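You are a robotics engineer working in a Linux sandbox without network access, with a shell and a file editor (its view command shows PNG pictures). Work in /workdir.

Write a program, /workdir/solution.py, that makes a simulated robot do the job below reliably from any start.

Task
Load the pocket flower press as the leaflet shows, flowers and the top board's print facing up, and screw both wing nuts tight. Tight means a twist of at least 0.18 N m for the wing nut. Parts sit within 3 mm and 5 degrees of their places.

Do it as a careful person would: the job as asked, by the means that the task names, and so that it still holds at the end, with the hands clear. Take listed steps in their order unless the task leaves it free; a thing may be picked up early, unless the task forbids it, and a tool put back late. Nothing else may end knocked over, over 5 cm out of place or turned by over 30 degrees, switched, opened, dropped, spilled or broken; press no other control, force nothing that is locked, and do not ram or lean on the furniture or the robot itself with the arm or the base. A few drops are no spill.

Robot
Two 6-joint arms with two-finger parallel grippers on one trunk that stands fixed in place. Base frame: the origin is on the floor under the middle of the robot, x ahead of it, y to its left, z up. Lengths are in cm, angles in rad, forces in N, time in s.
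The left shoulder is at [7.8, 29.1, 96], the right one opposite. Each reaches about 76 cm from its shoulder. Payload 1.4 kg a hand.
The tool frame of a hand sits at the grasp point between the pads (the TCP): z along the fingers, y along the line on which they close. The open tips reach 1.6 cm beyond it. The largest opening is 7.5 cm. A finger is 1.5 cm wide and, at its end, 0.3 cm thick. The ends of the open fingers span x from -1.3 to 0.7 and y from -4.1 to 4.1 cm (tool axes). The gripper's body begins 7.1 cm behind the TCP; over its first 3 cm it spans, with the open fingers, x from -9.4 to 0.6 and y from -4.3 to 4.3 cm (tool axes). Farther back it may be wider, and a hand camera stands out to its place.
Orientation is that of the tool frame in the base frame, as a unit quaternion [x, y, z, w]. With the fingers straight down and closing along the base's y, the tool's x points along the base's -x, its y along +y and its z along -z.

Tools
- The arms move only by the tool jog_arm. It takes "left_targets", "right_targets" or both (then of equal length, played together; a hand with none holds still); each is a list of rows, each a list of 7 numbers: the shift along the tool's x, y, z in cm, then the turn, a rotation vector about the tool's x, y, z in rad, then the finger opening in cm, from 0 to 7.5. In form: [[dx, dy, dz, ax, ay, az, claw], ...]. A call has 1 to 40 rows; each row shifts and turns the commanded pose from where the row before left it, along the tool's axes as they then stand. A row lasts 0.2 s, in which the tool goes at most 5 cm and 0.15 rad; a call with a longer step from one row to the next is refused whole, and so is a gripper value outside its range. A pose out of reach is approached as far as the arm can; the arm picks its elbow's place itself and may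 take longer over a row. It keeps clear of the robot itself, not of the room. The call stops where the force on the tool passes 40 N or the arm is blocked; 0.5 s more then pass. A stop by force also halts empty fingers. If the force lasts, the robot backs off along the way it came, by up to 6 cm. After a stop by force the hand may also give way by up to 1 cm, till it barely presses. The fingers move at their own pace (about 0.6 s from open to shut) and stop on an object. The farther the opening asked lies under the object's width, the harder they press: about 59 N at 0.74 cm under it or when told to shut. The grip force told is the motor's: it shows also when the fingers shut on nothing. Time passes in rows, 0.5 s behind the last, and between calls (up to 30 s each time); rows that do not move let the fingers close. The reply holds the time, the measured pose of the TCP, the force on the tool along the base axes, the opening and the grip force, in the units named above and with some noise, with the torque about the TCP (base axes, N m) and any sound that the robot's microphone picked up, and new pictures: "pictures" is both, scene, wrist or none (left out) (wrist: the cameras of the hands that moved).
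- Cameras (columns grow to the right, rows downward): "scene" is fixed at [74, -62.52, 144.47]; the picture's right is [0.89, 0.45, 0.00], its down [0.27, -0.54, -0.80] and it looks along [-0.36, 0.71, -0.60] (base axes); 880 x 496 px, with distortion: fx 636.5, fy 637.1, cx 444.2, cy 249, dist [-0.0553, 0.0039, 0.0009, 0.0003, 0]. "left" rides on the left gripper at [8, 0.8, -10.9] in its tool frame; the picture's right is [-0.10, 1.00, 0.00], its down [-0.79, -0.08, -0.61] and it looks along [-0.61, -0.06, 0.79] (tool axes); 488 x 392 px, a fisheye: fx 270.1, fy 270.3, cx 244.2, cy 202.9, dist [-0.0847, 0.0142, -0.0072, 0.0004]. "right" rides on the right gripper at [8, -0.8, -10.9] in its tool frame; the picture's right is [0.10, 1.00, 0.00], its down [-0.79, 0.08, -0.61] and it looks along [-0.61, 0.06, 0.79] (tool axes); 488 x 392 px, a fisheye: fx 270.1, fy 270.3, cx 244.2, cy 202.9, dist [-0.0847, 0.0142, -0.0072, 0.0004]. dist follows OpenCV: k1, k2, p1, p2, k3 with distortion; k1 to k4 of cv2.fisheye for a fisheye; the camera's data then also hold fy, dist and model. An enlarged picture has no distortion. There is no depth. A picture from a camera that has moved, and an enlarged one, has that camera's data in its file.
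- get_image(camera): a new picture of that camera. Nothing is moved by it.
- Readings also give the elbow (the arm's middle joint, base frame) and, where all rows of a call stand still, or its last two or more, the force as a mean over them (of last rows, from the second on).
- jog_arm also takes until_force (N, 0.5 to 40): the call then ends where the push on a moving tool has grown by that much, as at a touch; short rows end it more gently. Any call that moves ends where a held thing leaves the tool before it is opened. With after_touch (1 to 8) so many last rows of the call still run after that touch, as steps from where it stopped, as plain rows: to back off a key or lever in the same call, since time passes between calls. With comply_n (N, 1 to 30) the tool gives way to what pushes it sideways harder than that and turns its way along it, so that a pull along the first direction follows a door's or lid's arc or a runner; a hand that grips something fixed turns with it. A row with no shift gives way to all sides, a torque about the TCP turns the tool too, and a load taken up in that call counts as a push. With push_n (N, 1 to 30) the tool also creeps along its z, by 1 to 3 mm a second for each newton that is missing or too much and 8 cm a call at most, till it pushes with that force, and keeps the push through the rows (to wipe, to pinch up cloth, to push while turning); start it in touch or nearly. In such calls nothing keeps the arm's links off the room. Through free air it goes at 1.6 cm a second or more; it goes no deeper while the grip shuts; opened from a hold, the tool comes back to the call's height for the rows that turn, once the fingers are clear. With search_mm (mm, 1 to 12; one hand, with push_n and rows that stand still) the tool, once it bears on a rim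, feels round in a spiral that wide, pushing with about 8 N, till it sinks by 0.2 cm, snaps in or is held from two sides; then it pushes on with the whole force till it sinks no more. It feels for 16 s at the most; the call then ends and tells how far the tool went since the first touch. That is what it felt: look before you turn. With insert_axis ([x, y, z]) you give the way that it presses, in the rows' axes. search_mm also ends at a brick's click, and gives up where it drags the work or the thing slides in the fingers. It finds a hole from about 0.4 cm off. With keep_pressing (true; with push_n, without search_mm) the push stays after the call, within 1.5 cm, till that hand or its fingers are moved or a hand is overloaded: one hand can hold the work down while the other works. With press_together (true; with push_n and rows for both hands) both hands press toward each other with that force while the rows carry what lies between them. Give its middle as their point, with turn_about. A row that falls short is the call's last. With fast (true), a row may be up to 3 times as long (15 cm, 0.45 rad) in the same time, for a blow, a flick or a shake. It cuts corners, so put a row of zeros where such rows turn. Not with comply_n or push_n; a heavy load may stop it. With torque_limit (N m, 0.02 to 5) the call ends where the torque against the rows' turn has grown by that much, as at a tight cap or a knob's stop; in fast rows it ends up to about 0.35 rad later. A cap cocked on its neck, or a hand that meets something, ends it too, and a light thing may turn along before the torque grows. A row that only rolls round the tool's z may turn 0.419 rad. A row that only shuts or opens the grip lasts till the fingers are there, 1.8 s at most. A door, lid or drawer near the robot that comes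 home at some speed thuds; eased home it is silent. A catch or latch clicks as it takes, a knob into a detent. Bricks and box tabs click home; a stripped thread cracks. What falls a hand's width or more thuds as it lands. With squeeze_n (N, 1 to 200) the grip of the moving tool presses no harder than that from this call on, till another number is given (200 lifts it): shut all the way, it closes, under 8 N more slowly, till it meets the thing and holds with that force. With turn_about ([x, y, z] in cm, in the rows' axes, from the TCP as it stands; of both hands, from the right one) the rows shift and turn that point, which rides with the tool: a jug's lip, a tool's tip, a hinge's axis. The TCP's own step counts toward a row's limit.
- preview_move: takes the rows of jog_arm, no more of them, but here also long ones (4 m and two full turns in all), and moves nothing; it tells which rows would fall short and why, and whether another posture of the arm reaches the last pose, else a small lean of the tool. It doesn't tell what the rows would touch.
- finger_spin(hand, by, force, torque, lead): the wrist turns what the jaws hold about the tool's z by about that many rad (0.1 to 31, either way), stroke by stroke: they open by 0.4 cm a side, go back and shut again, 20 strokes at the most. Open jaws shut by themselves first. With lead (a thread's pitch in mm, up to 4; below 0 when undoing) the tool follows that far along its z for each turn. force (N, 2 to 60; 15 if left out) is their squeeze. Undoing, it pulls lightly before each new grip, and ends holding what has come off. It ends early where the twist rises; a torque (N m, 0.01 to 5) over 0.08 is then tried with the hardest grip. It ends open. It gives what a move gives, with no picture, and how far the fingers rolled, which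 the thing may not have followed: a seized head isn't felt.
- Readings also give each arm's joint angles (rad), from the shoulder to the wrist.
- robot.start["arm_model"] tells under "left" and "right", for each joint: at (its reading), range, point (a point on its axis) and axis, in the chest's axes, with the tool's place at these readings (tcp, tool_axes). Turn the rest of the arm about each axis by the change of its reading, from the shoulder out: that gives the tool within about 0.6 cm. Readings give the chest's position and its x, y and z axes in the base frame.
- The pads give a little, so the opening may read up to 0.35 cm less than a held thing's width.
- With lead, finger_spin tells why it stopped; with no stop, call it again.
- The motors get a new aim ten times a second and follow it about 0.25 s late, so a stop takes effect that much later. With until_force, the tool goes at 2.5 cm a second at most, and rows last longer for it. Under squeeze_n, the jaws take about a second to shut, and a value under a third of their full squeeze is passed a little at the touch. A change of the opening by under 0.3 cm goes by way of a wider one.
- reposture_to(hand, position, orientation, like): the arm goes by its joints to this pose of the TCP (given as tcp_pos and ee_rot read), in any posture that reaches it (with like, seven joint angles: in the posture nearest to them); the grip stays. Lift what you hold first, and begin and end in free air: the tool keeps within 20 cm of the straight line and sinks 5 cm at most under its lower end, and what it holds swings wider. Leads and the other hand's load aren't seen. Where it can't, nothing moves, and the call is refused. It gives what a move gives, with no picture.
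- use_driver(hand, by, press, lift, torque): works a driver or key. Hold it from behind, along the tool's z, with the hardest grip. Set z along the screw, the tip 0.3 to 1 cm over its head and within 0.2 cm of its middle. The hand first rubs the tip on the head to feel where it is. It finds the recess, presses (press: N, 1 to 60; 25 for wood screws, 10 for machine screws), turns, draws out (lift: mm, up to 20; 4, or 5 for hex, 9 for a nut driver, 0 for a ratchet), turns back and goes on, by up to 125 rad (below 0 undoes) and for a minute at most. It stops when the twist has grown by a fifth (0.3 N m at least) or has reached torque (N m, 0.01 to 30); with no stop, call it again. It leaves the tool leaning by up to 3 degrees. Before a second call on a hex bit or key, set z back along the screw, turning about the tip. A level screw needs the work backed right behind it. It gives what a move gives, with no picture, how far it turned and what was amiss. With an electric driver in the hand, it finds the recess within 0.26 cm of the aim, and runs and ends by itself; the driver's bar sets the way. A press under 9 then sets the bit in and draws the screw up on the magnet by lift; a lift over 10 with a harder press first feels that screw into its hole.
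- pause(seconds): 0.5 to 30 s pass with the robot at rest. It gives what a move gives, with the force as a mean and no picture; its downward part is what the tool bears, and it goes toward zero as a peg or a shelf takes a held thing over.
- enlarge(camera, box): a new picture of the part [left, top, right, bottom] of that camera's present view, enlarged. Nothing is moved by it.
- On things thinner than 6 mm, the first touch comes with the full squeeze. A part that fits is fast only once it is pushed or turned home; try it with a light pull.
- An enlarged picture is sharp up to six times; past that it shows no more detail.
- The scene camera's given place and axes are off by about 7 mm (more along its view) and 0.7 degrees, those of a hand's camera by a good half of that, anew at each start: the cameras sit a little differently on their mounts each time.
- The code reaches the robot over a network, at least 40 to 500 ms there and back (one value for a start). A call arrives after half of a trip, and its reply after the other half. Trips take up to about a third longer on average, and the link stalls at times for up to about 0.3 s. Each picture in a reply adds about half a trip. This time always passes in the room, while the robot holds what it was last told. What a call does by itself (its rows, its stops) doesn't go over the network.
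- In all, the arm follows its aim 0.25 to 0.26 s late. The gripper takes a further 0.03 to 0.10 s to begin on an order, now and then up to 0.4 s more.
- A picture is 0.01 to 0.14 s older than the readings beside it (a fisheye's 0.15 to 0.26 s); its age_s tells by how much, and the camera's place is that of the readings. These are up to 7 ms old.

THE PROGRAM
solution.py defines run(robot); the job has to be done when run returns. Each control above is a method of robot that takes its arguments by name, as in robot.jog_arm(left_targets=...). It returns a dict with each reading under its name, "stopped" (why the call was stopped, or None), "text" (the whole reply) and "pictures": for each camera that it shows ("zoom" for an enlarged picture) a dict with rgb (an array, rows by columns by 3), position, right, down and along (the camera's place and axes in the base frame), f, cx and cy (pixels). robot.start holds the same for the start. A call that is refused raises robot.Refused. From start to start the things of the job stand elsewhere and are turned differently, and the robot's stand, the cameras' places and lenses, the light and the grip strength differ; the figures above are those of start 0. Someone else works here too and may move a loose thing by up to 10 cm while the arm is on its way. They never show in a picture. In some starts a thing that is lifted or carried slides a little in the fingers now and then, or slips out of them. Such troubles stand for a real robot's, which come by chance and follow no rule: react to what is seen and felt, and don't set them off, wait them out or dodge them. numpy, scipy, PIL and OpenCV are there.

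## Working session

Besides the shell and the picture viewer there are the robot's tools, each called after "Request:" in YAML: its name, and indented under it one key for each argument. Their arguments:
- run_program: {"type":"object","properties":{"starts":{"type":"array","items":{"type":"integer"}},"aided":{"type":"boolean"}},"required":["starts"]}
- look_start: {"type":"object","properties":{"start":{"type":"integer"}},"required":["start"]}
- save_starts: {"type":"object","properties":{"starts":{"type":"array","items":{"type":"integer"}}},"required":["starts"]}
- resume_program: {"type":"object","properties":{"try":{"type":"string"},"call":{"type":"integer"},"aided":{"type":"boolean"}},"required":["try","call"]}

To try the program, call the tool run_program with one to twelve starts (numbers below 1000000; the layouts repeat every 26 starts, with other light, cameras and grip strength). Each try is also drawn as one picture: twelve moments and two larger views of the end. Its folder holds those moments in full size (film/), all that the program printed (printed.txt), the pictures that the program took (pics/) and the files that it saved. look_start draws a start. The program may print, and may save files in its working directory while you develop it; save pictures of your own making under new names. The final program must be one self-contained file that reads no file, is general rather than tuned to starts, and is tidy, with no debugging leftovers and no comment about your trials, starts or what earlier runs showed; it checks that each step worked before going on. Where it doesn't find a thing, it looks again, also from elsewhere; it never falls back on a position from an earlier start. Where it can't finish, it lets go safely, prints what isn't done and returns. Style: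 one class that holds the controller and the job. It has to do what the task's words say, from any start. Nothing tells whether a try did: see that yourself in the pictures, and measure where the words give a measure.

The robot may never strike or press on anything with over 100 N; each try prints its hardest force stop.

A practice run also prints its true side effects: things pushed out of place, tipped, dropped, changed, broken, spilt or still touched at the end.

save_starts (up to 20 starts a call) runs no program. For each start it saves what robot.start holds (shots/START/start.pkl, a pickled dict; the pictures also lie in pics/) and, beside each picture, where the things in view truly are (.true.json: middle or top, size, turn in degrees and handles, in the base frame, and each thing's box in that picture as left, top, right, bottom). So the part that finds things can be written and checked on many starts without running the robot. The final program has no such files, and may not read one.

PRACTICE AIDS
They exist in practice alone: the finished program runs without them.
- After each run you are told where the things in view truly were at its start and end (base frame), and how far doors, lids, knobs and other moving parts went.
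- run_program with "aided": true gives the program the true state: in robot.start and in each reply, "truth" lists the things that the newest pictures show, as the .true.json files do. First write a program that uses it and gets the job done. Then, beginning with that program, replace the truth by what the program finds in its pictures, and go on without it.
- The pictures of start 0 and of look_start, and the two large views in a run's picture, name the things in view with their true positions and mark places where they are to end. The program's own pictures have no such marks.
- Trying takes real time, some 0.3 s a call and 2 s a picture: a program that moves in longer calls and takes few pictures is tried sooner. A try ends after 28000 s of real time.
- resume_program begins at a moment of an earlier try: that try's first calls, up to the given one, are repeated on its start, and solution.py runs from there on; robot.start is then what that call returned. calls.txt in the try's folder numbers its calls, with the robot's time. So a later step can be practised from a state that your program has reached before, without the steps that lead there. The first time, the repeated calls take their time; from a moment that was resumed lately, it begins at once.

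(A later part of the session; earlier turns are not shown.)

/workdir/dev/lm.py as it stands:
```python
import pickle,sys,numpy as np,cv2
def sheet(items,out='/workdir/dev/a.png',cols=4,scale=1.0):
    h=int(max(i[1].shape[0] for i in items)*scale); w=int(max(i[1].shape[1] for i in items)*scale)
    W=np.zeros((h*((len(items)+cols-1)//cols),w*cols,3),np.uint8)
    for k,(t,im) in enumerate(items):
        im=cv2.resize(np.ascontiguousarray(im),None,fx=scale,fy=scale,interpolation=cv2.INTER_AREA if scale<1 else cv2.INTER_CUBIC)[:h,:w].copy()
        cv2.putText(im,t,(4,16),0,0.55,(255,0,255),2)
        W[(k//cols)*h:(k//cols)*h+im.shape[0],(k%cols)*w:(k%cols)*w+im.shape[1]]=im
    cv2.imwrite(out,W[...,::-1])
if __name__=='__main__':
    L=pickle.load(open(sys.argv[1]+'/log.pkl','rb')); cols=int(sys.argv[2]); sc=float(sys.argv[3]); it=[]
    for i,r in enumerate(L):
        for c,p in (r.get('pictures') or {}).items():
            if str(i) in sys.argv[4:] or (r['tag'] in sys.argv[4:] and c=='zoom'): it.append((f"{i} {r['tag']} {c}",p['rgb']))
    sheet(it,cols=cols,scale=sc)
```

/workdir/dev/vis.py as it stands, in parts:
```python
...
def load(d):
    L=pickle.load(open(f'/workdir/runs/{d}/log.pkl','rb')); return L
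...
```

Request:
run_program:
  starts: [131,127,116,115,123,120,106,107,108,109,110,112]
  aided: true

```text
start 131: the program ran to its end; ended at 1299 s after 566 calls; force stops 0; side effects: none; picture: runs/039_start131/film.png
truly, at the start (base frame, cm): pocket press base middle [40.7, 2.8, 78.9], turned -37.0 degrees; fern blotter middle [69.6, -7.4, 77.8], turned -51.0 degrees; vent card middle [49.8, 11.2, 77.8], turned -46.0 degrees; daisy blotter middle [35.1, 23.2, 77.8], turned -50.0 degrees; vent card middle [36.6, -11.2, 77.8], turned -38.0 degrees; top board middle [42.4, 30.8, 78.1], turned -38.0 degrees; thick washer middle [50.5, -23.6, 78.0], turned -24.0 degrees; thick washer middle [55.6, -25.9, 78.0], turned -24.0 degrees; wing nut middle [52.3, -19.6, 77.7], turned -24.0 degrees; wing nut middle [57.4, -21.9, 77.7], turned -24.0 degrees; paper cup middle [30.9, 42.3, 80.5], turned 135.0 degrees; petal card middle [44.2, 44.2, 76.1], turned 133.0 degrees; drying rest middle [42.4, 30.8, 76.8], turned -38.0 degrees; drying rest middle [35.1, 23.2, 76.8], turned -50.0 degrees; grass seed head middle [49.1, 52.6, 76.1], turned 135.0 degrees; flower stalk middle [32.6, 69.1, 76.8], turned 135.0 degrees
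truly, at the end (base frame, cm): pocket press base middle [40.6, 2.9, 78.9], turned -48.0 degrees; fern blotter middle [40.6, 2.9, 78.4], turned -48.0 degrees; vent card middle [40.6, 2.9, 78.8], turned -49.0 degrees; daisy blotter middle [40.6, 2.9, 79.2], turned -48.0 degrees; vent card middle [40.6, 2.9, 79.6], turned -49.0 degrees; top board middle [40.6, 3.0, 80.3], turned -48.0 degrees; thick washer middle [45.0, -2.0, 81.0], turned -5.0 degrees; thick washer middle [36.2, 7.9, 81.0], turned 29.0 degrees; wing nut middle [45.0, -2.0, 82.1], turned 126.0 degrees; wing nut middle [36.2, 7.9, 82.1], turned -17.0 degrees; paper cup middle [30.9, 42.3, 80.5], turned 135.0 degrees; drying rest middle [42.4, 30.8, 76.8], turned -38.0 degrees; drying rest middle [35.1, 23.2, 76.8], turned -50.0 degrees; petal card middle [44.2, 44.2, 76.1], turned 133.0 degrees; waxed sheet middle [26.9, 17.0, 76.0], turned 135.0 degrees; grass seed head middle [49.1, 52.6, 76.1], turned 135.0 degrees
DONE take_card@57 cpu 89 calls 566 clock 1299

start 127: the program ran to its end; ended at 1308 s after 560 calls; force stops 0; side effects: none; picture: runs/039_start127/film.png
truly, at the start (base frame, cm): pocket press base middle [48.6, 3.3, 78.9], turned -39.0 degrees; fern blotter middle [67.1, -13.5, 77.8], turned -43.0 degrees; vent card middle [52.3, 12.6, 77.8], turned -43.0 degrees; daisy blotter middle [39.1, 29.2, 77.8], turned -53.0 degrees; vent card middle [40.6, -4.1, 77.8], turned -45.0 degrees; top board middle [46.1, 35.0, 78.1], turned -41.0 degrees; thick washer middle [50.4, -16.8, 78.0], turned -29.0 degrees; thick washer middle [55.3, -19.5, 78.0], turned -29.0 degrees; wing nut middle [52.6, -13.0, 77.7], turned -29.0 degrees; wing nut middle [57.5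, -15.7, 77.7], turned -29.0 degrees; paper cup middle [34.5, 45.8, 80.5], turned 135.0 degrees; drying rest middle [39.1, 29.2, 76.8], turned -53.0 degrees; petal card middle [47.8, 47.7, 76.1], turned 133.0 degrees; drying rest middle [46.1, 35.0, 76.8], turned -41.0 degrees; ruled pad middle [6.8, 53.3, 76.2], turned 138.0 degrees; waxed sheet middle [30.4, 20.5, 76.0], turned 135.0 degrees
truly, at the end (base frame, cm): pocket press base middle [47.1, 3.1, 78.9], turned -57.0 degrees; fern blotter middle [47.0, 3.1, 78.4], turned -57.0 degrees; vent card middle [47.2, 3.2, 78.8], turned -57.0 degrees; daisy blotter middle [47.0, 3.1, 79.2], turned -57.0 degrees; vent card middle [47.1, 3.1, 79.6], turned -57.0 degrees; top board middle [47.1, 3.0, 80.3], turned -56.0 degrees; thick washer middle [50.7, -2.5, 81.0], turned -36.0 degrees; thick washer middle [43.5, 8.6, 81.0], turned -5.0 degrees; wing nut middle [43.5, 8.6, 82.1], turned -8.0 degrees; wing nut middle [50.7, -2.5, 82.1], turned 79.0 degrees; paper cup middle [34.5, 45.8, 80.5], turned 135.0 degrees; drying rest middle [39.1, 29.2, 76.8], turned -53.0 degrees; drying rest middle [46.1, 35.0, 76.8], turned -41.0 degrees; waxed sheet middle [30.4, 20.5, 76.0], turned 135.0 degrees; petal card middle [47.8, 47.7, 76.1], turned 133.0 degrees; ruled pad middle [6.8, 53.3, 76.2], turned 138.0 degrees
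DONE take_card@49 cpu 62 calls 560 clock 1308

start 116: the program ran to its end; ended at 1298 s after 566 calls; force stops 0; side effects: none; picture: runs/039_start116/film.png
truly, at the start (base frame, cm): pocket press base middle [41.1, 4.0, 78.9], turned -47.0 degrees; fern blotter middle [65.6, -14.3, 77.8], turned -22.0 degrees; vent card middle [50.3, 8.4, 77.8], turned -43.0 degrees; daisy blotter middle [38.5, 24.4, 77.8], turned -46.0 degrees; vent card middle [35.5, -8.2, 77.8], turned -24.0 degrees; top board middle [41.6, 32.7, 78.1], turned -54.0 degrees; thick washer middle [45.2, -17.2, 78.0], turned -39.0 degrees; thick washer middle [49.6, -20.8, 78.0], turned -39.0 degrees; wing nut middle [48.0, -13.8, 77.7], turned -39.0 degrees; wing nut middle [52.3, -17.4, 77.7], turned -39.0 degrees; waxed sheet middle [26.9, 17.0, 76.0], turned 135.0 degrees; drying rest middle [38.5, 24.4, 76.8], turned -46.0 degrees; drying rest middle [50.3, 8.4, 76.8], turned -43.0 degrees; drying rest middle [35.5, -8.2, 76.8], turned -24.0 degrees; drying rest middle [41.6, 32.7, 76.8], turned -54.0 degrees; paper cup middle [30.9, 42.3, 80.5], turned 135.0 degrees
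truly, at the end (base frame, cm): pocket press base middle [40.7, 4.6, 78.9], turned -62.0 degrees; fern blotter middle [40.8, 4.5, 78.4], turned -63.0 degrees; vent card middle [40.7, 4.5, 79.6], turned -63.0 degrees; daisy blotter middle [40.8, 4.5, 79.2], turned -63.0 degrees; vent card middle [40.8, 4.5, 78.8], turned -63.0 degrees; top board middle [40.7, 4.7, 80.3], turned -62.0 degrees; thick washer middle [43.8, -1.2, 81.0], turned -42.0 degrees; thick washer middle [37.7, 10.5, 81.0], turned -11.0 degrees; wing nut middle [43.8, -1.3, 82.1], turned 71.0 degrees; wing nut middle [37.7, 10.4, 82.1], turned -17.0 degrees; paper cup middle [30.9, 42.3, 80.5], turned 135.0 degrees; drying rest middle [41.6, 32.7, 76.8], turned -54.0 degrees; drying rest middle [38.5, 24.4, 76.8], turned -46.0 degrees; petal card middle [44.2, 44.2, 76.1], turned 133.0 degrees; waxed sheet middle [26.9, 17.0, 76.0], turned 135.0 degrees; grass seed head middle [49.1, 52.6, 76.1], turned 135.0 degrees
DONE take_card@51 cpu 65 calls 566 clock 1298

start 115: the program ran to its end; ended at 1378 s after 582 calls; force stops 0; side effects: none; picture: runs/039_start115/film.png
truly, at the start (base frame, cm): pocket press base middle [45.2, -2.6, 78.9], turned -46.0 degrees; fern blotter middle [66.9, -11.0, 77.8], turned -26.0 degrees; vent card middle [46.3, 8.3, 77.8], turned -44.0 degrees; daisy blotter middle [34.5, 24.8, 77.8], turned -54.0 degrees; vent card middle [37.5, -10.7, 77.8], turned -54.0 degrees; top board middle [43.2, 31.1, 78.1], turned -52.0 degrees; thick washer middle [52.8, -24.1, 78.0], turned -48.0 degrees; thick washer middle [56.5, -28.2, 78.0], turned -48.0 degrees; wing nut middle [56.0, -21.1, 77.7], turned -48.0 degrees; wing nut middle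 [59.8, -25.3, 77.7], turned -48.0 degrees; waxed sheet middle [26.9, 17.0, 76.0], turned 135.0 degrees; drying rest middle [37.5, -10.7, 76.8], turned -54.0 degrees; drying rest middle [46.3, 8.3, 76.8], turned -44.0 degrees; drying rest middle [34.5, 24.8, 76.8], turned -54.0 degrees; drying rest middle [43.2, 31.1, 76.8], turned -52.0 degrees; paper cup middle [30.9, 42.3, 80.5], turned 135.0 degrees
truly, at the end (base frame, cm): pocket press base middle [45.3, -3.3, 78.9], turned -61.0 degrees; fern blotter middle [45.2, -3.2, 78.4], turned -61.0 degrees; vent card middle [45.2, -3.3, 79.6], turned -61.0 degrees; daisy blotter middle [45.2, -3.2, 79.2], turned -61.0 degrees; vent card middle [45.2, -3.3, 78.8], turned -61.0 degrees; top board middle [45.2, -3.2, 80.3], turned -60.0 degrees; thick washer middle [48.5, -9.0, 81.0], turned -46.0 degrees; thick washer middle [42.0, 2.5, 81.0], turned -5.0 degrees; wing nut middle [42.0, 2.5, 82.1], turned -26.0 degrees; wing nut middle [48.5, -9.0, 82.1], turned 93.0 degrees; paper cup middle [30.9, 42.3, 80.5], turned 135.0 degrees; drying rest middle [34.5, 24.8, 76.8], turned -54.0 degrees; drying rest middle [43.2, 31.1, 76.8], turned -52.0 degrees; petal card middle [44.2, 44.2, 76.1], turned 133.0 degrees; waxed sheet middle [26.9, 17.0, 76.0], turned 135.0 degrees; rose petal middle [51.8, 48.7, 76.1], turned 135.0 degrees
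DONE bare_tip@220 bare_tip@225 bare_tip@230 cpu 73 calls 582 clock 1378

start 123: the program ran to its end; ended at 1344 s after 592 calls; force stops 0; side effects: none; picture: runs/039_start123/film.png
truly, at the start (base frame, cm): pocket press base middle [44.4, 6.8, 78.9], turned -34.0 degrees; fern blotter middle [68.8, -0.8, 77.8], turned -71.0 degrees; vent card middle [52.2, 14.9, 77.8], turned -45.0 degrees; daisy blotter middle [36.3, 33.0, 77.8], turned -50.0 degrees; vent card middle [31.2, 1.5, 77.8], turned -36.0 degrees; top board middle [44.6, 37.2, 78.1], turned -45.0 degrees; thick washer middle [48.1, -13.7, 78.0], turned -11.0 degrees; thick washer middle [53.6, -14.8, 78.0], turned -11.0 degrees; wing nut middle [49.0, -9.4, 77.7], turned -11.0 degrees; wing nut middle [53.7, -11.3, 77.7], turned -179.0 degrees; waxed sheet middle [26.9, 24.0, 76.0], turned 135.0 degrees; drying rest middle [36.3, 33.0, 76.8], turned -50.0 degrees; peg board middle [51.3, -12.1, 77.0], turned -11.0 degrees; drying rest middle [52.2, 14.9, 76.8], turned -45.0 degrees; drying rest middle [44.6, 37.2, 76.8], turned -45.0 degrees; paper cup middle [30.9, 49.4, 80.5], turned 135.0 degrees
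truly, at the end (base frame, cm): pocket press base middle [43.8, 5.4, 78.9], turned -42.0 degrees; fern blotter middle [43.8, 5.4, 78.4], turned -41.0 degrees; vent card middle [43.7, 5.4, 78.8], turned -41.0 degrees; daisy blotter middle [43.8, 5.4, 79.2], turned -42.0 degrees; vent card middle [43.8, 5.4, 79.6], turned -42.0 degrees; top board middle [43.7, 5.5, 80.3], turned -41.0 degrees; thick washer middle [38.8, 9.8, 81.0], turned 11.0 degrees; thick washer middle [48.7, 1.1, 81.0], turned 13.0 degrees; wing nut middle [48.7, 1.0, 82.1], turned 104.0 degrees; wing nut middle [38.8, 9.8, 82.1], turned -169.0 degrees; paper cup middle [30.9, 49.4, 80.5], turned 135.0 degrees; drying rest middle [36.3, 33.0, 76.8], turned -50.0 degrees; drying rest middle [44.6, 37.2, 76.8], turned -45.0 degrees; waxed sheet middle [26.9, 24.0, 76.0], turned 135.0 degrees; petal card middle [44.2, 51.2, 76.1], turned 133.0 degrees; rose petal middle [51.8, 55.8, 76.1], turned 135.0 degrees
DONE take_card@52 take_card@68 take_card@82 cpu 72 calls 592 clock 1344

start 120: the program ran to its end; ended at 1207 s after 541 calls; force stops 0; side effects: none; picture: runs/039_start120/film.png
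truly, at the start (base frame, cm): pocket press base middle [42.3, 1.5, 78.9], turned -38.0 degrees; fern blotter middle [67.9, -7.1, 77.8], turned -62.0 degrees; vent card middle [51.6, 8.8, 77.8], turned -42.0 degrees; daisy blotter middle [34.7, 25.4, 77.8], turned -52.0 degrees; vent card middle [35.6, -9.7, 77.8], turned -41.0 degrees; top board middle [40.7, 32.0, 78.1], turned -47.0 degrees; thick washer middle [47.6, -17.6, 78.0], turned -50.0 degrees; thick washer middle [51.2, -21.9, 78.0], turned -50.0 degrees; wing nut middle [51.0, -14.8, 77.7], turned -50.0 degrees; wing nut middle [54.6, -19.1, 77.7], turned -50.0 degrees; waxed sheet middle [26.9, 17.0, 76.0], turned 135.0 degrees; drying rest middle [34.7, 25.4, 76.8], turned -52.0 degrees; drying rest middle [51.6, 8.8, 76.8], turned -42.0 degrees; drying rest middle [35.6, -9.7, 76.8], turned -41.0 degrees; drying rest middle [40.7, 32.0, 76.8], turned -47.0 degrees; paper cup middle [30.9, 42.3, 80.5], turned 135.0 degrees
truly, at the end (base frame, cm): pocket press base middle [41.9, 1.2, 78.9], turned -55.0 degrees; fern blotter middle [42.0, 1.3, 78.4], turned -56.0 degrees; vent card middle [42.0, 1.2, 79.6], turned -56.0 degrees; daisy blotter middle [42.0, 1.2, 79.2], turned -56.0 degrees; vent card middle [41.9, 1.3, 78.8], turned -56.0 degrees; top board middle [41.9, 1.3, 80.3], turned -55.0 degrees; thick washer middle [38.2, 6.6, 81.0], turned -26.0 degrees; thick washer middle [45.7, -4.2, 81.0], turned -44.0 degrees; wing nut middle [45.7, -4.2, 82.1], turned 92.0 degrees; wing nut middle [38.2, 6.7, 82.1], turned -15.0 degrees; paper cup middle [30.9, 42.3, 80.5], turned 135.0 degrees; drying rest middle [40.7, 32.0, 76.8], turned -47.0 degrees; drying rest middle [34.7, 25.4, 76.8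], turned -52.0 degrees; petal card middle [44.2, 44.2, 76.1], turned 133.0 degrees; waxed sheet middle [26.9, 17.0, 76.0], turned 135.0 degrees; rose petal middle [51.8, 48.7, 76.1], turned 135.0 degrees
DONE  cpu 61 calls 541 clock 1207

start 106: the program ran to its end; ended at 1196 s after 517 calls; force stops 0; side effects: none; picture: runs/039_start106/film.png
truly, at the start (base frame, cm): pocket press base middle [43.1, 6.4, 78.9], turned -46.0 degrees; fern blotter middle [60.9, -2.6, 77.8], turned -42.0 degrees; vent card middle [49.5, 12.4, 77.8], turned -48.0 degrees; daisy blotter middle [35.5, 31.0, 77.8], turned -34.0 degrees; vent card middle [32.2, 2.6, 77.8], turned -46.0 degrees; top board middle [43.9, 37.9, 78.1], turned -49.0 degrees; thick washer middle [51.3, -12.6, 78.0], turned -58.0 degrees; thick washer middle [54.3, -17.3, 78.0], turned -58.0 degrees; wing nut middle [55.1, -10.2, 77.7], turned -58.0 degrees; wing nut middle [58.1, -15.0, 77.7], turned -58.0 degrees; waxed sheet middle [26.9, 24.0, 76.0], turned 135.0 degrees; drying rest middle [49.5, 12.4, 76.8], turned -48.0 degrees; drying rest middle [35.5, 31.0, 76.8], turned -34.0 degrees; peg board middle [54.7, -13.8, 77.0], turned -58.0 degrees; drying rest middle [43.9, 37.9, 76.8], turned -49.0 degrees; drying rest middle [60.9, -2.6, 76.8], turned -42.0 degrees
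truly, at the end (base frame, cm): pocket press base middle [42.8, 5.8, 78.9], turned -51.0 degrees; fern blotter middle [42.8, 5.9, 78.4], turned -51.0 degrees; vent card middle [42.7, 5.9, 78.8], turned -51.0 degrees; daisy blotter middle [42.9, 5.8, 79.2], turned -51.0 degrees; vent card middle [42.8, 5.7, 79.6], turned -51.0 degrees; top board middle [42.7, 5.9, 80.3], turned -50.0 degrees; thick washer middle [38.6, 10.9, 81.0], turned -28.0 degrees; thick washer middle [46.9, 0.7, 81.0], turned -34.0 degrees; wing nut middle [38.6, 10.9, 82.1], turned 8.0 degrees; wing nut middle [46.9, 0.7, 82.1], turned 112.0 degrees; paper cup middle [30.9, 49.4, 80.5], turned 135.0 degrees; drying rest middle [35.5, 31.0, 76.8], turned -34.0 degrees; drying rest middle [43.9, 37.9, 76.8], turned -49.0 degrees; waxed sheet middle [26.9, 24.0, 76.0], turned 135.0 degrees; petal card middle [44.2, 51.2, 76.1], turned 133.0 degrees; rose petal middle [51.8, 55.8, 76.1], turned 135.0 degrees
DONE  cpu 55 calls 517 clock 1196

start 107: the program ran to its end; ended at 1203 s after 545 calls; force stops 0; side effects: none; picture: runs/039_start107/film.png
truly, at the start (base frame, cm): pocket press base middle [45.0, 0.3, 78.9], turned -41.0 degrees; fern blotter middle [64.4, -8.9, 77.8], turned -21.0 degrees; vent card middle [53.4, 7.7, 77.8], turned -45.0 degrees; daisy blotter middle [37.2, 24.7, 77.8], turned -41.0 degrees; vent card middle [41.2, -9.7, 77.8], turned -48.0 degrees; top board middle [44.1, 28.7, 78.1], turned -43.0 degrees; thick washer middle [50.1, -21.1, 78.0], turned -64.0 degrees; thick washer middle [52.6, -26.1, 78.0], turned -64.0 degrees; wing nut middle [53.0, -18.9, 77.7], turned 115.0 degrees; wing nut middle [56.5, -24.2, 77.7],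 turned -64.0 degrees; waxed sheet middle [26.9, 17.0, 76.0], turned 135.0 degrees; drying rest middle [37.2, 24.7, 76.8], turned -41.0 degrees; peg board middle [53.3, -22.7, 77.0], turned -64.0 degrees; drying rest middle [53.4, 7.7, 76.8], turned -45.0 degrees; drying rest middle [44.1, 28.7, 76.8], turned -43.0 degrees; paper cup middle [30.9, 42.3, 80.5], turned 135.0 degrees
truly, at the end (base frame, cm): pocket press base middle [44.5, -0.1, 78.9], turned -49.0 degrees; fern blotter middle [44.5, -0.1, 78.4], turned -48.0 degrees; vent card middle [44.5, -0.1, 79.6], turned -48.0 degrees; daisy blotter middle [44.6, -0.1, 79.2], turned -48.0 degrees; vent card middle [44.6, -0.1, 78.8], turned -49.0 degrees; top board middle [44.5, 0.0, 80.3], turned -48.0 degrees; thick washer middle [48.9, -4.9, 81.0], turned -51.0 degrees; thick washer middle [40.1, 4.9, 81.0], turned -27.0 degrees; wing nut middle [40.1, 4.9, 82.1], turned 169.0 degrees; wing nut middle [48.9, -5.0, 82.1], turned 151.0 degrees; paper cup middle [30.9, 42.3, 80.5], turned 135.0 degrees; drying rest middle [37.2, 24.7, 76.8], turned -41.0 degrees; petal card middle [44.2, 44.2, 76.1], turned 133.0 degrees; drying rest middle [44.1, 28.7, 76.8], turned -43.0 degrees; waxed sheet middle [26.9, 17.0, 76.0], turned 135.0 degrees; rose petal middle [51.8, 48.7, 76.1], turned 135.0 degrees
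DONE see_card@54 slip:take_card:fern@71 cpu 69 calls 545 clock 1203

start 108: the program ran to its end; ended at 1381 s after 553 calls; force stops 0; side effects: none; picture: runs/039_start108/film.png
truly, at the start (base frame, cm): pocket press base middle [40.5, 4.3, 78.9], turned -50.0 degrees; fern blotter middle [55.9, -8.5, 77.8], turned -29.0 degrees; vent card middle [46.7, 10.6, 77.8], turned -45.0 degrees; daisy blotter middle [32.4, 27.5, 77.8], turned -53.0 degrees; vent card middle [29.7, -1.6, 77.8], turned -69.0 degrees; top board middle [39.9, 35.5, 78.1], turned -47.0 degrees; thick washer middle [46.3, -18.5, 78.0], turned -56.0 degrees; thick washer middle [49.4, -23.2, 78.0], turned -56.0 degrees; wing nut middle [49.9, -16.1, 77.7], turned -56.0 degrees; wing nut middle [53.0, -20.7, 77.7], turned -56.0 degrees; paper cup middle [27.4, 45.8, 80.5], turned 135.0 degrees; petal card middle [40.7, 47.7, 76.1], turned 133.0 degrees; drying rest middle [39.9, 35.5, 76.8], turned -47.0 degrees; drying rest middle [32.4, 27.5, 76.8], turned -53.0 degrees; grass seed head middle [45.6, 56.1, 76.1], turned 135.0 degrees; peg board middle [49.6, -19.6, 77.0], turned -56.0 degrees
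truly, at the end (base frame, cm): pocket press base middle [39.9, 4.5, 78.9], turned -61.0 degrees; fern blotter middle [39.9, 4.5, 78.4], turned -61.0 degrees; vent card middle [39.8, 4.5, 79.6], turned -61.0 degrees; daisy blotter middle [39.9, 4.5, 79.2], turned -61.0 degrees; vent card middle [39.8, 4.5, 78.8], turned -61.0 degrees; top board middle [39.8, 4.6, 80.3], turned -60.0 degrees; thick washer middle [43.1, -1.2, 81.0], turned -40.0 degrees; thick washer middle [36.6, 10.3, 81.0], turned -20.0 degrees; wing nut middle [36.7, 10.3, 82.1], turned -11.0 degrees; wing nut middle [43.0, -1.3, 82.1], turned 109.0 degrees; paper cup middle [27.4, 45.8, 80.5], turned 135.0 degrees; drying rest middle [39.9, 35.5, 76.8], turned -47.0 degrees; drying rest middle [32.4, 27.5, 76.8], turned -53.0 degrees; petal card middle [40.7, 47.7, 76.1], turned 133.0 degrees; waxed sheet middle [23.3, 20.5, 76.0], turned 135.0 degrees; rose petal middle [48.3, 52.3, 76.1], turned 135.0 degrees
DONE  cpu 111 calls 553 clock 1381

start 109: the program ran to its end; ended at 1247 s after 523 calls; force stops 0; side effects: none; picture: runs/039_start109/film.png
truly, at the start (base frame, cm): pocket press base middle [44.3, 0.6, 78.9], turned -45.0 degrees; fern blotter middle [63.8, -13.3, 77.8], turned -43.0 degrees; vent card middle [50.8, 9.5, 77.8], turned -50.0 degrees; daisy blotter middle [36.2, 26.9, 77.8], turned -43.0 degrees; vent card middle [34.0, -6.3, 77.8], turned -58.0 degrees; top board middle [43.7, 31.8, 78.1], turned -44.0 degrees; thick washer middle [48.3, -17.7, 78.0], turned -56.0 degrees; thick washer middle [51.4, -22.4, 78.0], turned -56.0 degrees; wing nut middle [52.0, -15.3, 77.7], turned -56.0 degrees; wing nut middle [55.1, -19.9, 77.7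], turned -56.0 degrees; waxed sheet middle [26.9, 17.0, 76.0], turned 135.0 degrees; drying rest middle [34.0, -6.3, 76.8], turned -58.0 degrees; drying rest middle [36.2, 26.9, 76.8], turned -43.0 degrees; drying rest middle [50.8, 9.5, 76.8], turned -50.0 degrees; drying rest middle [43.7, 31.8, 76.8], turned -44.0 degrees; paper cup middle [30.9, 42.3, 80.5], turned 135.0 degrees
truly, at the end (base frame, cm): pocket press base middle [44.0, 0.5, 78.9], turned -59.0 degrees; fern blotter middle [44.1, 0.4, 78.4], turned -59.0 degrees; vent card middle [44.0, 0.6, 79.6], turned -59.0 degrees; daisy blotter middle [44.0, 0.6, 79.2], turned -59.0 degrees; vent card middle [44.0, 0.5, 78.8], turned -59.0 degrees; top board middle [44.0, 0.5, 80.3], turned -58.0 degrees; thick washer middle [40.6, 6.2, 81.0], turned -33.0 degrees; thick washer middle [47.4, -5.1, 81.0], turned -54.0 degrees; wing nut middle [47.5, -5.1, 82.1], turned 113.0 degrees; wing nut middle [40.6, 6.1, 82.1], turned -18.0 degrees; paper cup middle [30.9, 42.3, 80.5], turned 135.0 degrees; drying rest middle [36.2, 26.9, 76.8], turned -43.0 degrees; drying rest middle [43.7, 31.8, 76.8], turned -44.0 degrees; petal card middle [44.2, 44.2, 76.1], turned 133.0 degrees; waxed sheet middle [26.9, 17.0, 76.0], turned 135.0 degrees; rose petal middle [51.8, 48.7, 76.1], turned 135.0 degrees
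DONE take_card@51 cpu 62 calls 523 clock 1247

start 110: the program ran to its end; ended at 1747 s after 763 calls; force stops 0; side effects: waxed sheet was pushed out of place; picture: runs/039_start110/film.png
truly, at the start (base frame, cm): pocket press base middle [46.9, 19.2, 78.9], turned -42.0 degrees; fern blotter middle [65.9, 10.7, 77.8], turned -41.0 degrees; vent card middle [53.7, 24.7, 77.8], turned -45.0 degrees; daisy blotter middle [40.2, 42.0, 77.8], turned -48.0 degrees; vent card middle [40.3, 13.7, 77.8], turned -47.0 degrees; top board middle [44.8, 50.3, 78.1], turned -50.0 degrees; thick washer middle [49.4, 1.3, 78.0], turned -38.0 degrees; thick washer middle [53.8, -2.2, 78.0], turned -38.0 degrees; wing nut middle [52.2, 4.8, 77.7], turned -38.0 degrees; wing nut middle [56.6, 1.3, 77.7], turned -38.0 degrees; waxed sheet middle [30.4, 34.6, 76.0], turned 135.0 degrees; drying rest middle [40.3, 13.7, 76.8], turned -47.0 degrees; drying rest middle [40.2, 42.0, 76.8], turned -48.0 degrees; drying rest middle [53.7, 24.7, 76.8], turned -45.0 degrees; drying rest middle [44.8, 50.3, 76.8], turned -50.0 degrees; peg board middle [53.0, 1.3, 77.0], turned -38.0 degrees
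truly, at the end (base frame, cm): pocket press base middle [46.5, 18.3, 78.9], turned -44.0 degrees; fern blotter middle [46.6, 18.2, 78.4], turned -44.0 degrees; vent card middle [46.6, 18.2, 79.6], turned -44.0 degrees; daisy blotter middle [46.6, 18.2, 79.2], turned -44.0 degrees; vent card middle [46.6, 18.2, 78.8], turned -44.0 degrees; top board middle [46.4, 18.3, 80.3], turned -43.0 degrees; thick washer middle [41.8, 22.9, 81.0], turned -13.0 degrees; thick washer middle [51.3, 13.7, 81.0], turned -27.0 degrees; wing nut middle [51.2, 13.7, 82.1], turned 102.0 degrees; wing nut middle [41.8, 22.9, 82.1], turned -5.0 degrees; drying rest middle [29.5, 38.2, 76.8], turned -27.0 degrees; waxed sheet middle [35.5, 46.5, 76.0], turned 131.0 degrees; drying rest middle [45.3, 47.6, 76.8], turned -49.0 degrees; paper cup middle [34.5, 60.0, 80.5], turned 135.0 degrees; drying rest middle [46.1, 51.6, 76.8], turned -49.0 degrees; petal card middle [47.8, 61.8, 76.1], turned 133.0 degrees
DONE screw@635 cpu 84 calls 763 clock 1747

start 112: the program ran to its end; ended at 1194 s after 504 calls; force stops 0; side effects: none; picture: runs/039_start112/film.png
truly, at the start (base frame, cm): pocket press base middle [42.9, 7.7, 78.9], turned -50.0 degrees; fern blotter middle [63.9, -7.0, 77.8], turned -39.0 degrees; vent card middle [50.9, 17.0, 77.8], turned -47.0 degrees; daisy blotter middle [36.9, 29.7, 77.8], turned -46.0 degrees; vent card middle [38.0, -1.7, 77.8], turned -53.0 degrees; top board middle [43.0, 37.3, 78.1], turned -46.0 degrees; thick washer middle [50.2, -12.4, 78.0], turned -54.0 degrees; thick washer middle [53.5, -16.9, 78.0], turned -54.0 degrees; wing nut middle [53.7, -9.8, 77.7], turned -54.0 degrees; wing nut middle [57.0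, -14.3, 77.7], turned -54.0 degrees; waxed sheet middle [26.9, 24.0, 76.0], turned 135.0 degrees; drying rest middle [36.9, 29.7, 76.8], turned -46.0 degrees; drying rest middle [50.9, 17.0, 76.8], turned -47.0 degrees; peg board middle [53.6, -13.4, 77.0], turned -54.0 degrees; drying rest middle [43.0, 37.3, 76.8], turned -46.0 degrees; paper cup middle [30.9, 49.4, 80.5], turned 135.0 degrees
truly, at the end (base frame, cm): pocket press base middle [42.4, 7.0, 78.9], turned -57.0 degrees; fern blotter middle [42.5, 6.9, 78.4], turned -58.0 degrees; vent card middle [42.4, 7.0, 78.8], turned -58.0 degrees; daisy blotter middle [42.5, 6.9, 79.2], turned -58.0 degrees; vent card middle [42.5, 6.9, 79.6], turned -58.0 degrees; top board middle [42.4, 7.0, 80.3], turned -56.0 degrees; thick washer middle [38.8, 12.6, 81.0], turned -19.0 degrees; thick washer middle [46.0, 1.5, 81.0], turned -31.0 degrees; wing nut middle [46.0, 1.4, 82.1], turned 111.0 degrees; wing nut middle [38.9, 12.5, 82.1], turned 8.0 degrees; paper cup middle [30.9, 49.4, 80.5], turned 135.0 degrees; drying rest middle [36.9, 29.7, 76.8], turned -46.0 degrees; drying rest middle [43.0, 37.3, 76.8], turned -46.0 degrees; waxed sheet middle [26.9, 24.0, 76.0], turned 135.0 degrees; petal card middle [44.2, 51.2, 76.1], turned 133.0 degrees; rose petal middle [51.8, 55.8, 76.1], turned 135.0 degrees
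DONE  cpu 70 calls 504 clock 1194
```

```bash
cd /workdir/dev; cat > t69.py <<'E'
from vis import *
run=sys.argv[1]; L=load(run); known=[]
for r in L['log']:
    for t in r.get('truth') or []:
        if t['name'] in sys.argv[2:]:
            v=(t['name'],*t['centre'],t['yaw'],t.get('tilt'))
            if not any(k[0]==v[0] and np.abs(np.array(k[1:4])-v[1:4]).max()<0.5 for k in known): known.append(v); print(r['n'],v,'L',r.get('left_tcp_pos'),'R',r.get('right_tcp_pos'))
E
python t69.py 039_start110 "drying rest" "waxed sheet" "paper cup" "petal card"; grep -v "turn_nut\|sight_nut" ../runs/039_start110/log.txt | cut -c1-150 | sed -n '60,200p'
```

```text
1 ('waxed sheet', 30.4, 34.6, 76.0, 135.0, 0) L [31.46, 23.65, 101.69] R [25.03, -46.09, 96.22]
1 ('drying rest', 40.3, 13.7, 76.8, -47.0, 0) L [31.46, 23.65, 101.69] R [25.03, -46.09, 96.22]
1 ('drying rest', 40.2, 42.0, 76.8, -48.0, 0) L [31.46, 23.65, 101.69] R [25.03, -46.09, 96.22]
1 ('drying rest', 53.7, 24.7, 76.8, -45.0, 0) L [31.46, 23.65, 101.69] R [25.03, -46.09, 96.22]
1 ('drying rest', 44.8, 50.3, 76.8, -50.0, 0) L [31.46, 23.65, 101.69] R [25.03, -46.09, 96.22]
2 ('drying rest', 65.9, 10.7, 76.8, -41.0, 0) L [34.05, 12.88, 98.17] R [25.03, -46.08, 96.22]
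23 ('paper cup', 34.5, 60.0, 80.5, 135.0, 0) L [30.32, 38.02, 96.0] R [25.01, -46.08, 96.14]
23 ('petal card', 47.8, 61.8, 76.1, 133.0, 0) L [30.32, 38.02, 96.0] R [25.01, -46.08, 96.14]
157 ('drying rest', 39.2, 12.3, 76.8, -34.0, 0) L [38.45, 18.77, 82.02] R [24.87, -45.48, 95.89]
387 ('drying rest', 38.9, 11.8, 76.8, -37.0, 0) L [38.78, 18.46, 81.88] R [47.94, 8.97, 82.34]
581 ('drying rest', 38.4, 11.4, 76.8, -41.0, 0) L [39.18, 20.13, 83.71] R [47.96, 8.56, 84.11]
593 ('drying rest', 37.4, 11.5, 76.8, -46.0, 0) L [39.58, 20.48, 83.72] R [47.96, 8.55, 84.11]
598 ('drying rest', 28.5, 23.2, 76.8, -103.0, 0) L [39.7, 20.5, 83.38] R [47.96, 8.56, 84.11]
598 ('waxed sheet', 31.1, 36.4, 76.0, 145.0, 0) L [39.7, 20.5, 83.38] R [47.96, 8.56, 84.11]
603 ('drying rest', 29.6, 38.1, 76.8, -27.0, 0) L [39.58, 20.68, 83.6] R [47.95, 8.56, 84.11]
603 ('waxed sheet', 35.5, 46.5, 76.0, 131.0, 0) L [39.58, 20.68, 83.6] R [47.95, 8.56, 84.11]
603 ('drying rest', 45.3, 47.6, 76.8, -49.0, 0) L [39.58, 20.68, 83.6] R [47.95, 8.56, 84.11]
607 ('drying rest', 56.9, 20.7, 76.8, -45.0, 0) L [39.56, 20.88, 83.33] R [47.96, 8.55, 84.11]
612 ('drying rest', 59.8, 15.9, 76.8, -27.0, 0) L [40.29, 20.98, 83.76] R [47.95, 8.56, 84.12]
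612 ('drying rest', 68.5, 8.8, 76.8, -39.0, 0) L [40.29, 20.98, 83.76] R [47.95, 8.56, 84.12]
633 ('drying rest', 60.3, 15.2, 76.8, -21.0, 0) L [41.25, 21.46, 83.65] R [47.97, 8.52, 84.11]
633 ('drying rest', 69.2, 8.3, 76.8, -40.0, 0) L [41.25, 21.46, 83.65] R [47.97, 8.52, 84.11]
639 ('drying rest', 46.1, 51.6, 76.8, -49.0, 0) L [30.4, 37.88, 95.92] R [24.13, -45.12, 95.47]
161 CP s7 t350 wall628
164 find_press<162 right -> rec q 0.67 (43.53 15.11 78.20 | 0.0 -0.0 -40.5)
170 search_parts<164 right washer -> None q [('washer', array([54.24, -2.12, 78.01]), 2.85), ('washer', array([49.82,  1.31, 78.08]), 2.85), ('nut', a
172 sight_part<171 right washer -> (54.49 -1.61 78.03 | -0.3 0.7 -5.2) q 0.89 
177 sight_part<176 right washer -> (54.57 -1.78 78.02 | -0.4 0.8 -5.9) q 0.85 
179 take_part<170 right washer -> True q 0.89 0.85 1.94 p38
181 see_part<180 right -> rec q 0.86 [0.8 -0.2 16.4]
181 bare_tip<181 rec 1 -> [48.85 11.   81.8 ] q 0.67 0.72 [-2.6 0.6 16.4]
186 see_part<185 right -> rec q 0.71 [1.2 0.4 -7.0]
186 thread_part<179 right 1 -> True q 0.67 0.72 0.71 
190 find_press<188 right -> rec q 0.64 (43.47 15.08 78.20 | 0.0 -0.0 -40.9)
191 part_is_on<190 right washer 1 -> True q 0.83 
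191 CP s8 t418 wall778
194 find_press<192 right -> rec q 0.63 (43.58 14.95 78.20 | 0.0 -0.0 -41.1)
196 sight_part<195 right washer -> (49.99 1.89 78.04 | -0.2 0.7 -0.8) q 0.88 
198 sight_part<197 right washer -> (50.01 1.83 78.03 | -0.3 0.8 -2.2) q 0.85 
200 take_part<194 right washer -> True q 0.88 0.85 1.97 p38
202 see_part<201 right -> rec q 0.90 [0.2 -2.3 16.3]
202 bare_tip<202 rec -1 -> [38.76 19.8  81.8 ] q 0.69 0.92 [-4.9 -3.9 16.3]
206 see_part<205 right -> rec q 0.89 [4.1 -0.2 0.9]
208 see_part<207 right -> rec q 0.90 [1.0 -0.2 9.5]
208 bare_tip<208 rec -1 -> [38.71 19.87 81.89] q 0.69 0.91 [0.7 -1.0 9.5]
218 see_part<217 right -> rec q 0.90 [2.5 1.1 -0.2]
220 see_part<219 right -> rec q 0.91 [0.7 1.2 9.6]
220 bare_tip<220 rec -1 -> [38.8  19.93 81.87] q 0.71 0.92 [-0.3 1.6 9.7]
230 see_part<229 right -> rec q 0.90 [0.4 0.6 -0.8]
232 see_part<231 right -> rec q 0.91 [-1.9 0.7 9.9]
232 bare_tip<232 rec -1 -> [38.94 20.29 81.79] q 0.68 0.91 [-5.8 -0.1 9.9]
242 see_part<241 right -> rec q 0.90 [3.6 -0.2 1.1]
244 see_part<243 right -> rec q 0.91 [1.4 -0.3 11.0]
244 bare_tip<244 rec -1 -> [38.73 20.06 81.9 ] q 0.65 0.89 [4.5 -0.8 11.0]
254 see_part<253 right -> rec q 0.91 [7.8 0.5 0.1]
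256 see_part<255 right -> rec q 0.90 [4.5 0.6 9.2]
256 bare_tip<256 rec -1 -> [38.8  20.08 81.91] q 0.69 0.90 [4.0 1.0 9.2]
263 see_part<262 right -> rec q 0.80 [-1.7 -0.6 -6.5]
263 thread_part<200 right -1 -> True q 0.69 0.90 0.80 
267 find_press<265 right -> rec q 0.61 (43.52 15.20 78.20 | 0.0 -0.0 -41.9)
268 part_is_on<267 right washer -1 -> True q 0.81 
268 CP s9 t542 wall1147
271 find_press<269 right -> rec q 0.60 (43.54 15.13 78.20 | 0.0 -0.0 -42.2)
273 sight_part<272 right nut -> (52.67 5.31 77.48 | 0.5 -0.2 141.1) q 0.87 
278 sight_part<277 right nut -> (52.69 5.30 77.48 | 0.8 -0.1 140.0) q 0.79 
280 take_part<271 right nut -> True q 0.87 0.79 3.27 p38
282 see_part<281 right -> rec q 0.83 [0.1 -0.3 17.0]
282 tip_by_washer<282 rec -> [48.96 11.11 81.72] q 0.85 0.43 [-6.5 0.4 17.8]
289 see_part<288 right -> rec q 0.80 [-2.8 -4.6 2.0]
289 tip_by_washer<289 rec -> [48.84 10.59 82.04] q 0.81 0.82 [-0.2 0.1 -1.3]
290 thread_part<280 right 1 -> True q 0.80 0.81 0.82 
294 find_press<292 right -> rec q 0.66 (43.66 14.94 78.20 | 0.0 -0.0 -41.4)
295 part_is_on<294 right nut 1 -> True q 0.84 0.76 
295 CP s10 t587 wall1272
298 find_press<296 right -> rec q 0.66 (43.72 14.95 78.20 | 0.0 -0.0 -41.5)
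301 find_press<299 left -> rec q 0.24 0.24 0.67 (42.75 14.06 78.20 | 0.0 -0.0 -41.8)
305 hold_press<299 -> None q 0.24 0.24 0.67 5.16
305 plan_swing<305 right 1 -> rec q [45.    4.56 97.56]
   >> 406 jog_arm ['stopped in row 33 (right hand): the torque grew by the amount asked; the commanded pose is now the measured one']
411 screw<305 right -> True q 0.93 0.84 0.89 
415 CP s11 t923 wall3255
418 find_press<416 right -> rec q 0.65 (43.39 14.73 78.20 | 0.0 -0.0 -44.5)
420 sight_part<419 right nut -> (56.97 1.83 77.50 | 0.6 -0.4 143.1) q 0.84 
423 sight_part<422 right nut -> (56.97 1.79 77.44 | 0.8 -0.1 141.5) q 0.79 
425 take_part<418 right nut -> True q 0.84 0.79 3.27 p38
427 see_part<426 right -> rec q 0.85 [-3.1 0.3 11.0]
427 tip_by_washer<427 rec -> [38.78 19.62 81.91] q 0.88 0.33 [-5.9 -0.3 9.9]
435 see_part<434 right -> rec q 0.83 [-2.4 -3.8 1.0]
435 tip_by_washer<435 rec -> [38.86 19.25 82.13] q 0.78 0.80 [-1.3 -0.2 -1.2]
436 thread_part<425 right -1 -> True q 0.83 0.78 0.80 
440 find_press<438 right -> rec q 0.61 (43.00 14.36 78.20 | 0.0 -0.0 -45.2)
441 part_is_on<440 right nut -1 -> True q 0.86 0.82 
441 CP s12 t973 wall3378
444 find_press<442 left -> rec q 0.26 0.67 0.66 (42.15 13.55 78.20 | 0.0 -0.0 -45.3)
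447 find_press<445 right -> rec q 0.60 (43.03 14.18 78.20 | 0.0 -0.0 -44.6)
447 plan_swing<447 right 1 -> rec q [ 45.     1.46 103.46]
449 plan_hold<449 right 1 -> rec q [34.38 11.49]
457 hold_nut<445 -> None q 0.81 0.84 0.81 3.24 h11
457 plan_swing<457 left -1 -> rec q [ 30.   -72.01  36.85]
   >> 460 jog_arm ['the left forearm leant on something, up to 5 N']
   >> 462 jog_arm ['the left forearm leant on something, up to 6 N']
   >> 464 jog_arm ['the left forearm leant on something, up to 5 N']
   >> 466 jog_arm ['the left forearm leant on something, up to 4 N']
   >> 467 jog_arm ['the left forearm leant on something, up to 5 N']
   >> 475 jog_arm ['the left forearm leant on something, up to 7 N']
   >> 485 jog_arm ['the left forearm leant on something, up to 5 N']
   >> 486 jog_arm ['the left forearm leant on something, up to 5 N']
   >> 487 jog_arm ['the left forearm leant on something, up to 5 N']
   >> 513 jog_arm ['stopped in row 6 (right hand): the held thing left the tool; the commanded pose is now the measured one']
   >> 542 jog_arm ['the left forearm leant on something, up to 4 N']
   >> 546 jog_arm ['the left forearm leant on something, up to 6 N']
   >> 548 jog_arm ['the left forearm leant on something, up to 4 N']
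   >> 549 jog_arm ['the left forearm leant on something, up to 6 N']
   >> 552 jog_arm ['the left forearm leant on something, up to 7 N']
   >> 554 jog_arm ['the left forearm leant on something, up to 8 N']
   >> 556 jog_arm ['the left forearm leant on something, up to 6 N']
   >> 564 jog_arm ['the left forearm leant on something, up to 4 N']
   >> 567 jog_arm ['stopped in row 7 (left hand): the held thing left the tool; the commanded pose is now the measured one']
635 screw<457 left -> False q 0.78 0.80 0.78 
641 find_press<639 left -> rec q 0.26 0.64 0.64 (44.46 15.19 78.20 | 0.0 -0.0 -54.7)
644 find_press<642 right -> rec q 0.31 0.62 0.62 (45.15 16.29 78.20 | 0.0 -0.0 -53.5)
644 plan_swing<644 right 1 -> rec q [45.   -7.43 94.57]
646 plan_hold<646 right 1 -> rec q [40.11  3.8 ]
651 hold_nut<642 -> None q 0.77 0.79 0.76 3.24 h3
651 plan_swing<651 left -1 -> rec q [ 30.   -66.76  42.1 ]
   >> 654 jog_arm ['the left forearm leant on something, up to 8 N']
   >> 656 jog_arm ['the left forearm leant on something, up to 8 N']
   >> 658 jog_arm ['the left forearm leant on something, up to 7 N']
   >> 660 jog_arm ['the left forearm leant on something, up to 15 N']
   >> 661 jog_arm ['the left forearm leant on something, up to 14 N']
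   >> 662 jog_arm ['the left forearm leant on something, up to 13 N']
   >> 663 jog_arm ['the left forearm leant on something, up to 12 N']
   >> 665 jog_arm ['the left forearm leant on something, up to 22 N']
   >> 666 jog_arm ['the left forearm leant on something, up to 24 N', 'stops so far: 1', 'stopped in row 3 (left hand): the arm was blocked (forearm o
   >> 668 jog_arm ['the left forearm leant on something, up to 10 N', 'stops so far: 1']
   >> 669 jog_arm ['the left forearm leant on something, up to 14 N', 'stops so far: 1']
   >> 670 jog_arm ['the left forearm leant on something, up to 17 N', 'stops so far: 1']
   >> 671 jog_arm ['the left forearm leant on something, up to 25 N', 'stops so far: 2', 'stopped in row 3 (left hand): the arm was blocked (forearm o
   >> 673 jog_arm ['the left forearm leant on something, up to 9 N', 'stops so far: 2']
   >> 674 jog_arm ['the left forearm leant on something, up to 13 N', 'stops so far: 2']
   >> 675 jog_arm ['the left forearm leant on something, up to 16 N', 'stops so far: 2']
   >> 676 jog_arm ['the left forearm leant on something, up to 21 N', 'stops so far: 3', 'stopped in row 3 (left hand): the arm was blocked (forearm o
   >> 677 jog_arm ['stops so far: 3']
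   >> 678 jog_arm ['the left forearm leant on something, up to 6 N', 'stops so far: 3']
   >> 680 jog_arm ['the left forearm leant on something, up to 12 N', 'stops so far: 3']
   >> 681 jog_arm ['the left forearm leant on something, up to 15 N', 'stops so far: 3']
   >> 682 jog_arm ['the left forearm leant on something, up to 16 N', 'stops so far: 3']
   >> 683 jog_arm ['the left forearm leant on something, up to 19 N', 'stops so far: 3']
   >> 685 jog_arm ['the left forearm leant on something, up to 16 N', 'stops so far: 3']
   >> 686 jog_arm ['the left forearm leant on something, up to 14 N', 'stops so far: 3']
   >> 687 jog_arm ['the left forearm leant on something, up to 22 N', 'stops so far: 4', 'stopped in row 3 (right hand): the arm was blocked; the comm
   >> 689 jog_arm ['the left forearm leant on something, up to 6 N', 'stops so far: 4']
   >> 690 jog_arm ['the left forearm leant on something, up to 4 N', 'stops so far: 4']
   >> 691 jog_arm ['the left forearm leant on something, up to 5 N', 'stops so far: 4']
   >> 692 jog_arm ['the left forearm leant on something, up to 5 N', 'stops so far: 4']
   >> 693 jog_arm ['the left forearm leant on something, up to 8 N', 'stops so far: 4']
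   >> 694 jog_arm ['stops so far: 4', 'stopped in row 15 (left hand): the torque grew by the amount asked; the commanded pose is now the measured one'
   >> 695 jog_arm ['stops so far: 4']
   >> 696 jog_arm ['stops so far: 4']
   >> 697 jog_arm ['stops so far: 4']
   >> 698 jog_arm ['stops so far: 4']
   >> 699 jog_arm ['stops so far: 4']
   >> 700 jog_arm ['stops so far: 4']
   >> 701 jog_arm ['stops so far: 4']
```

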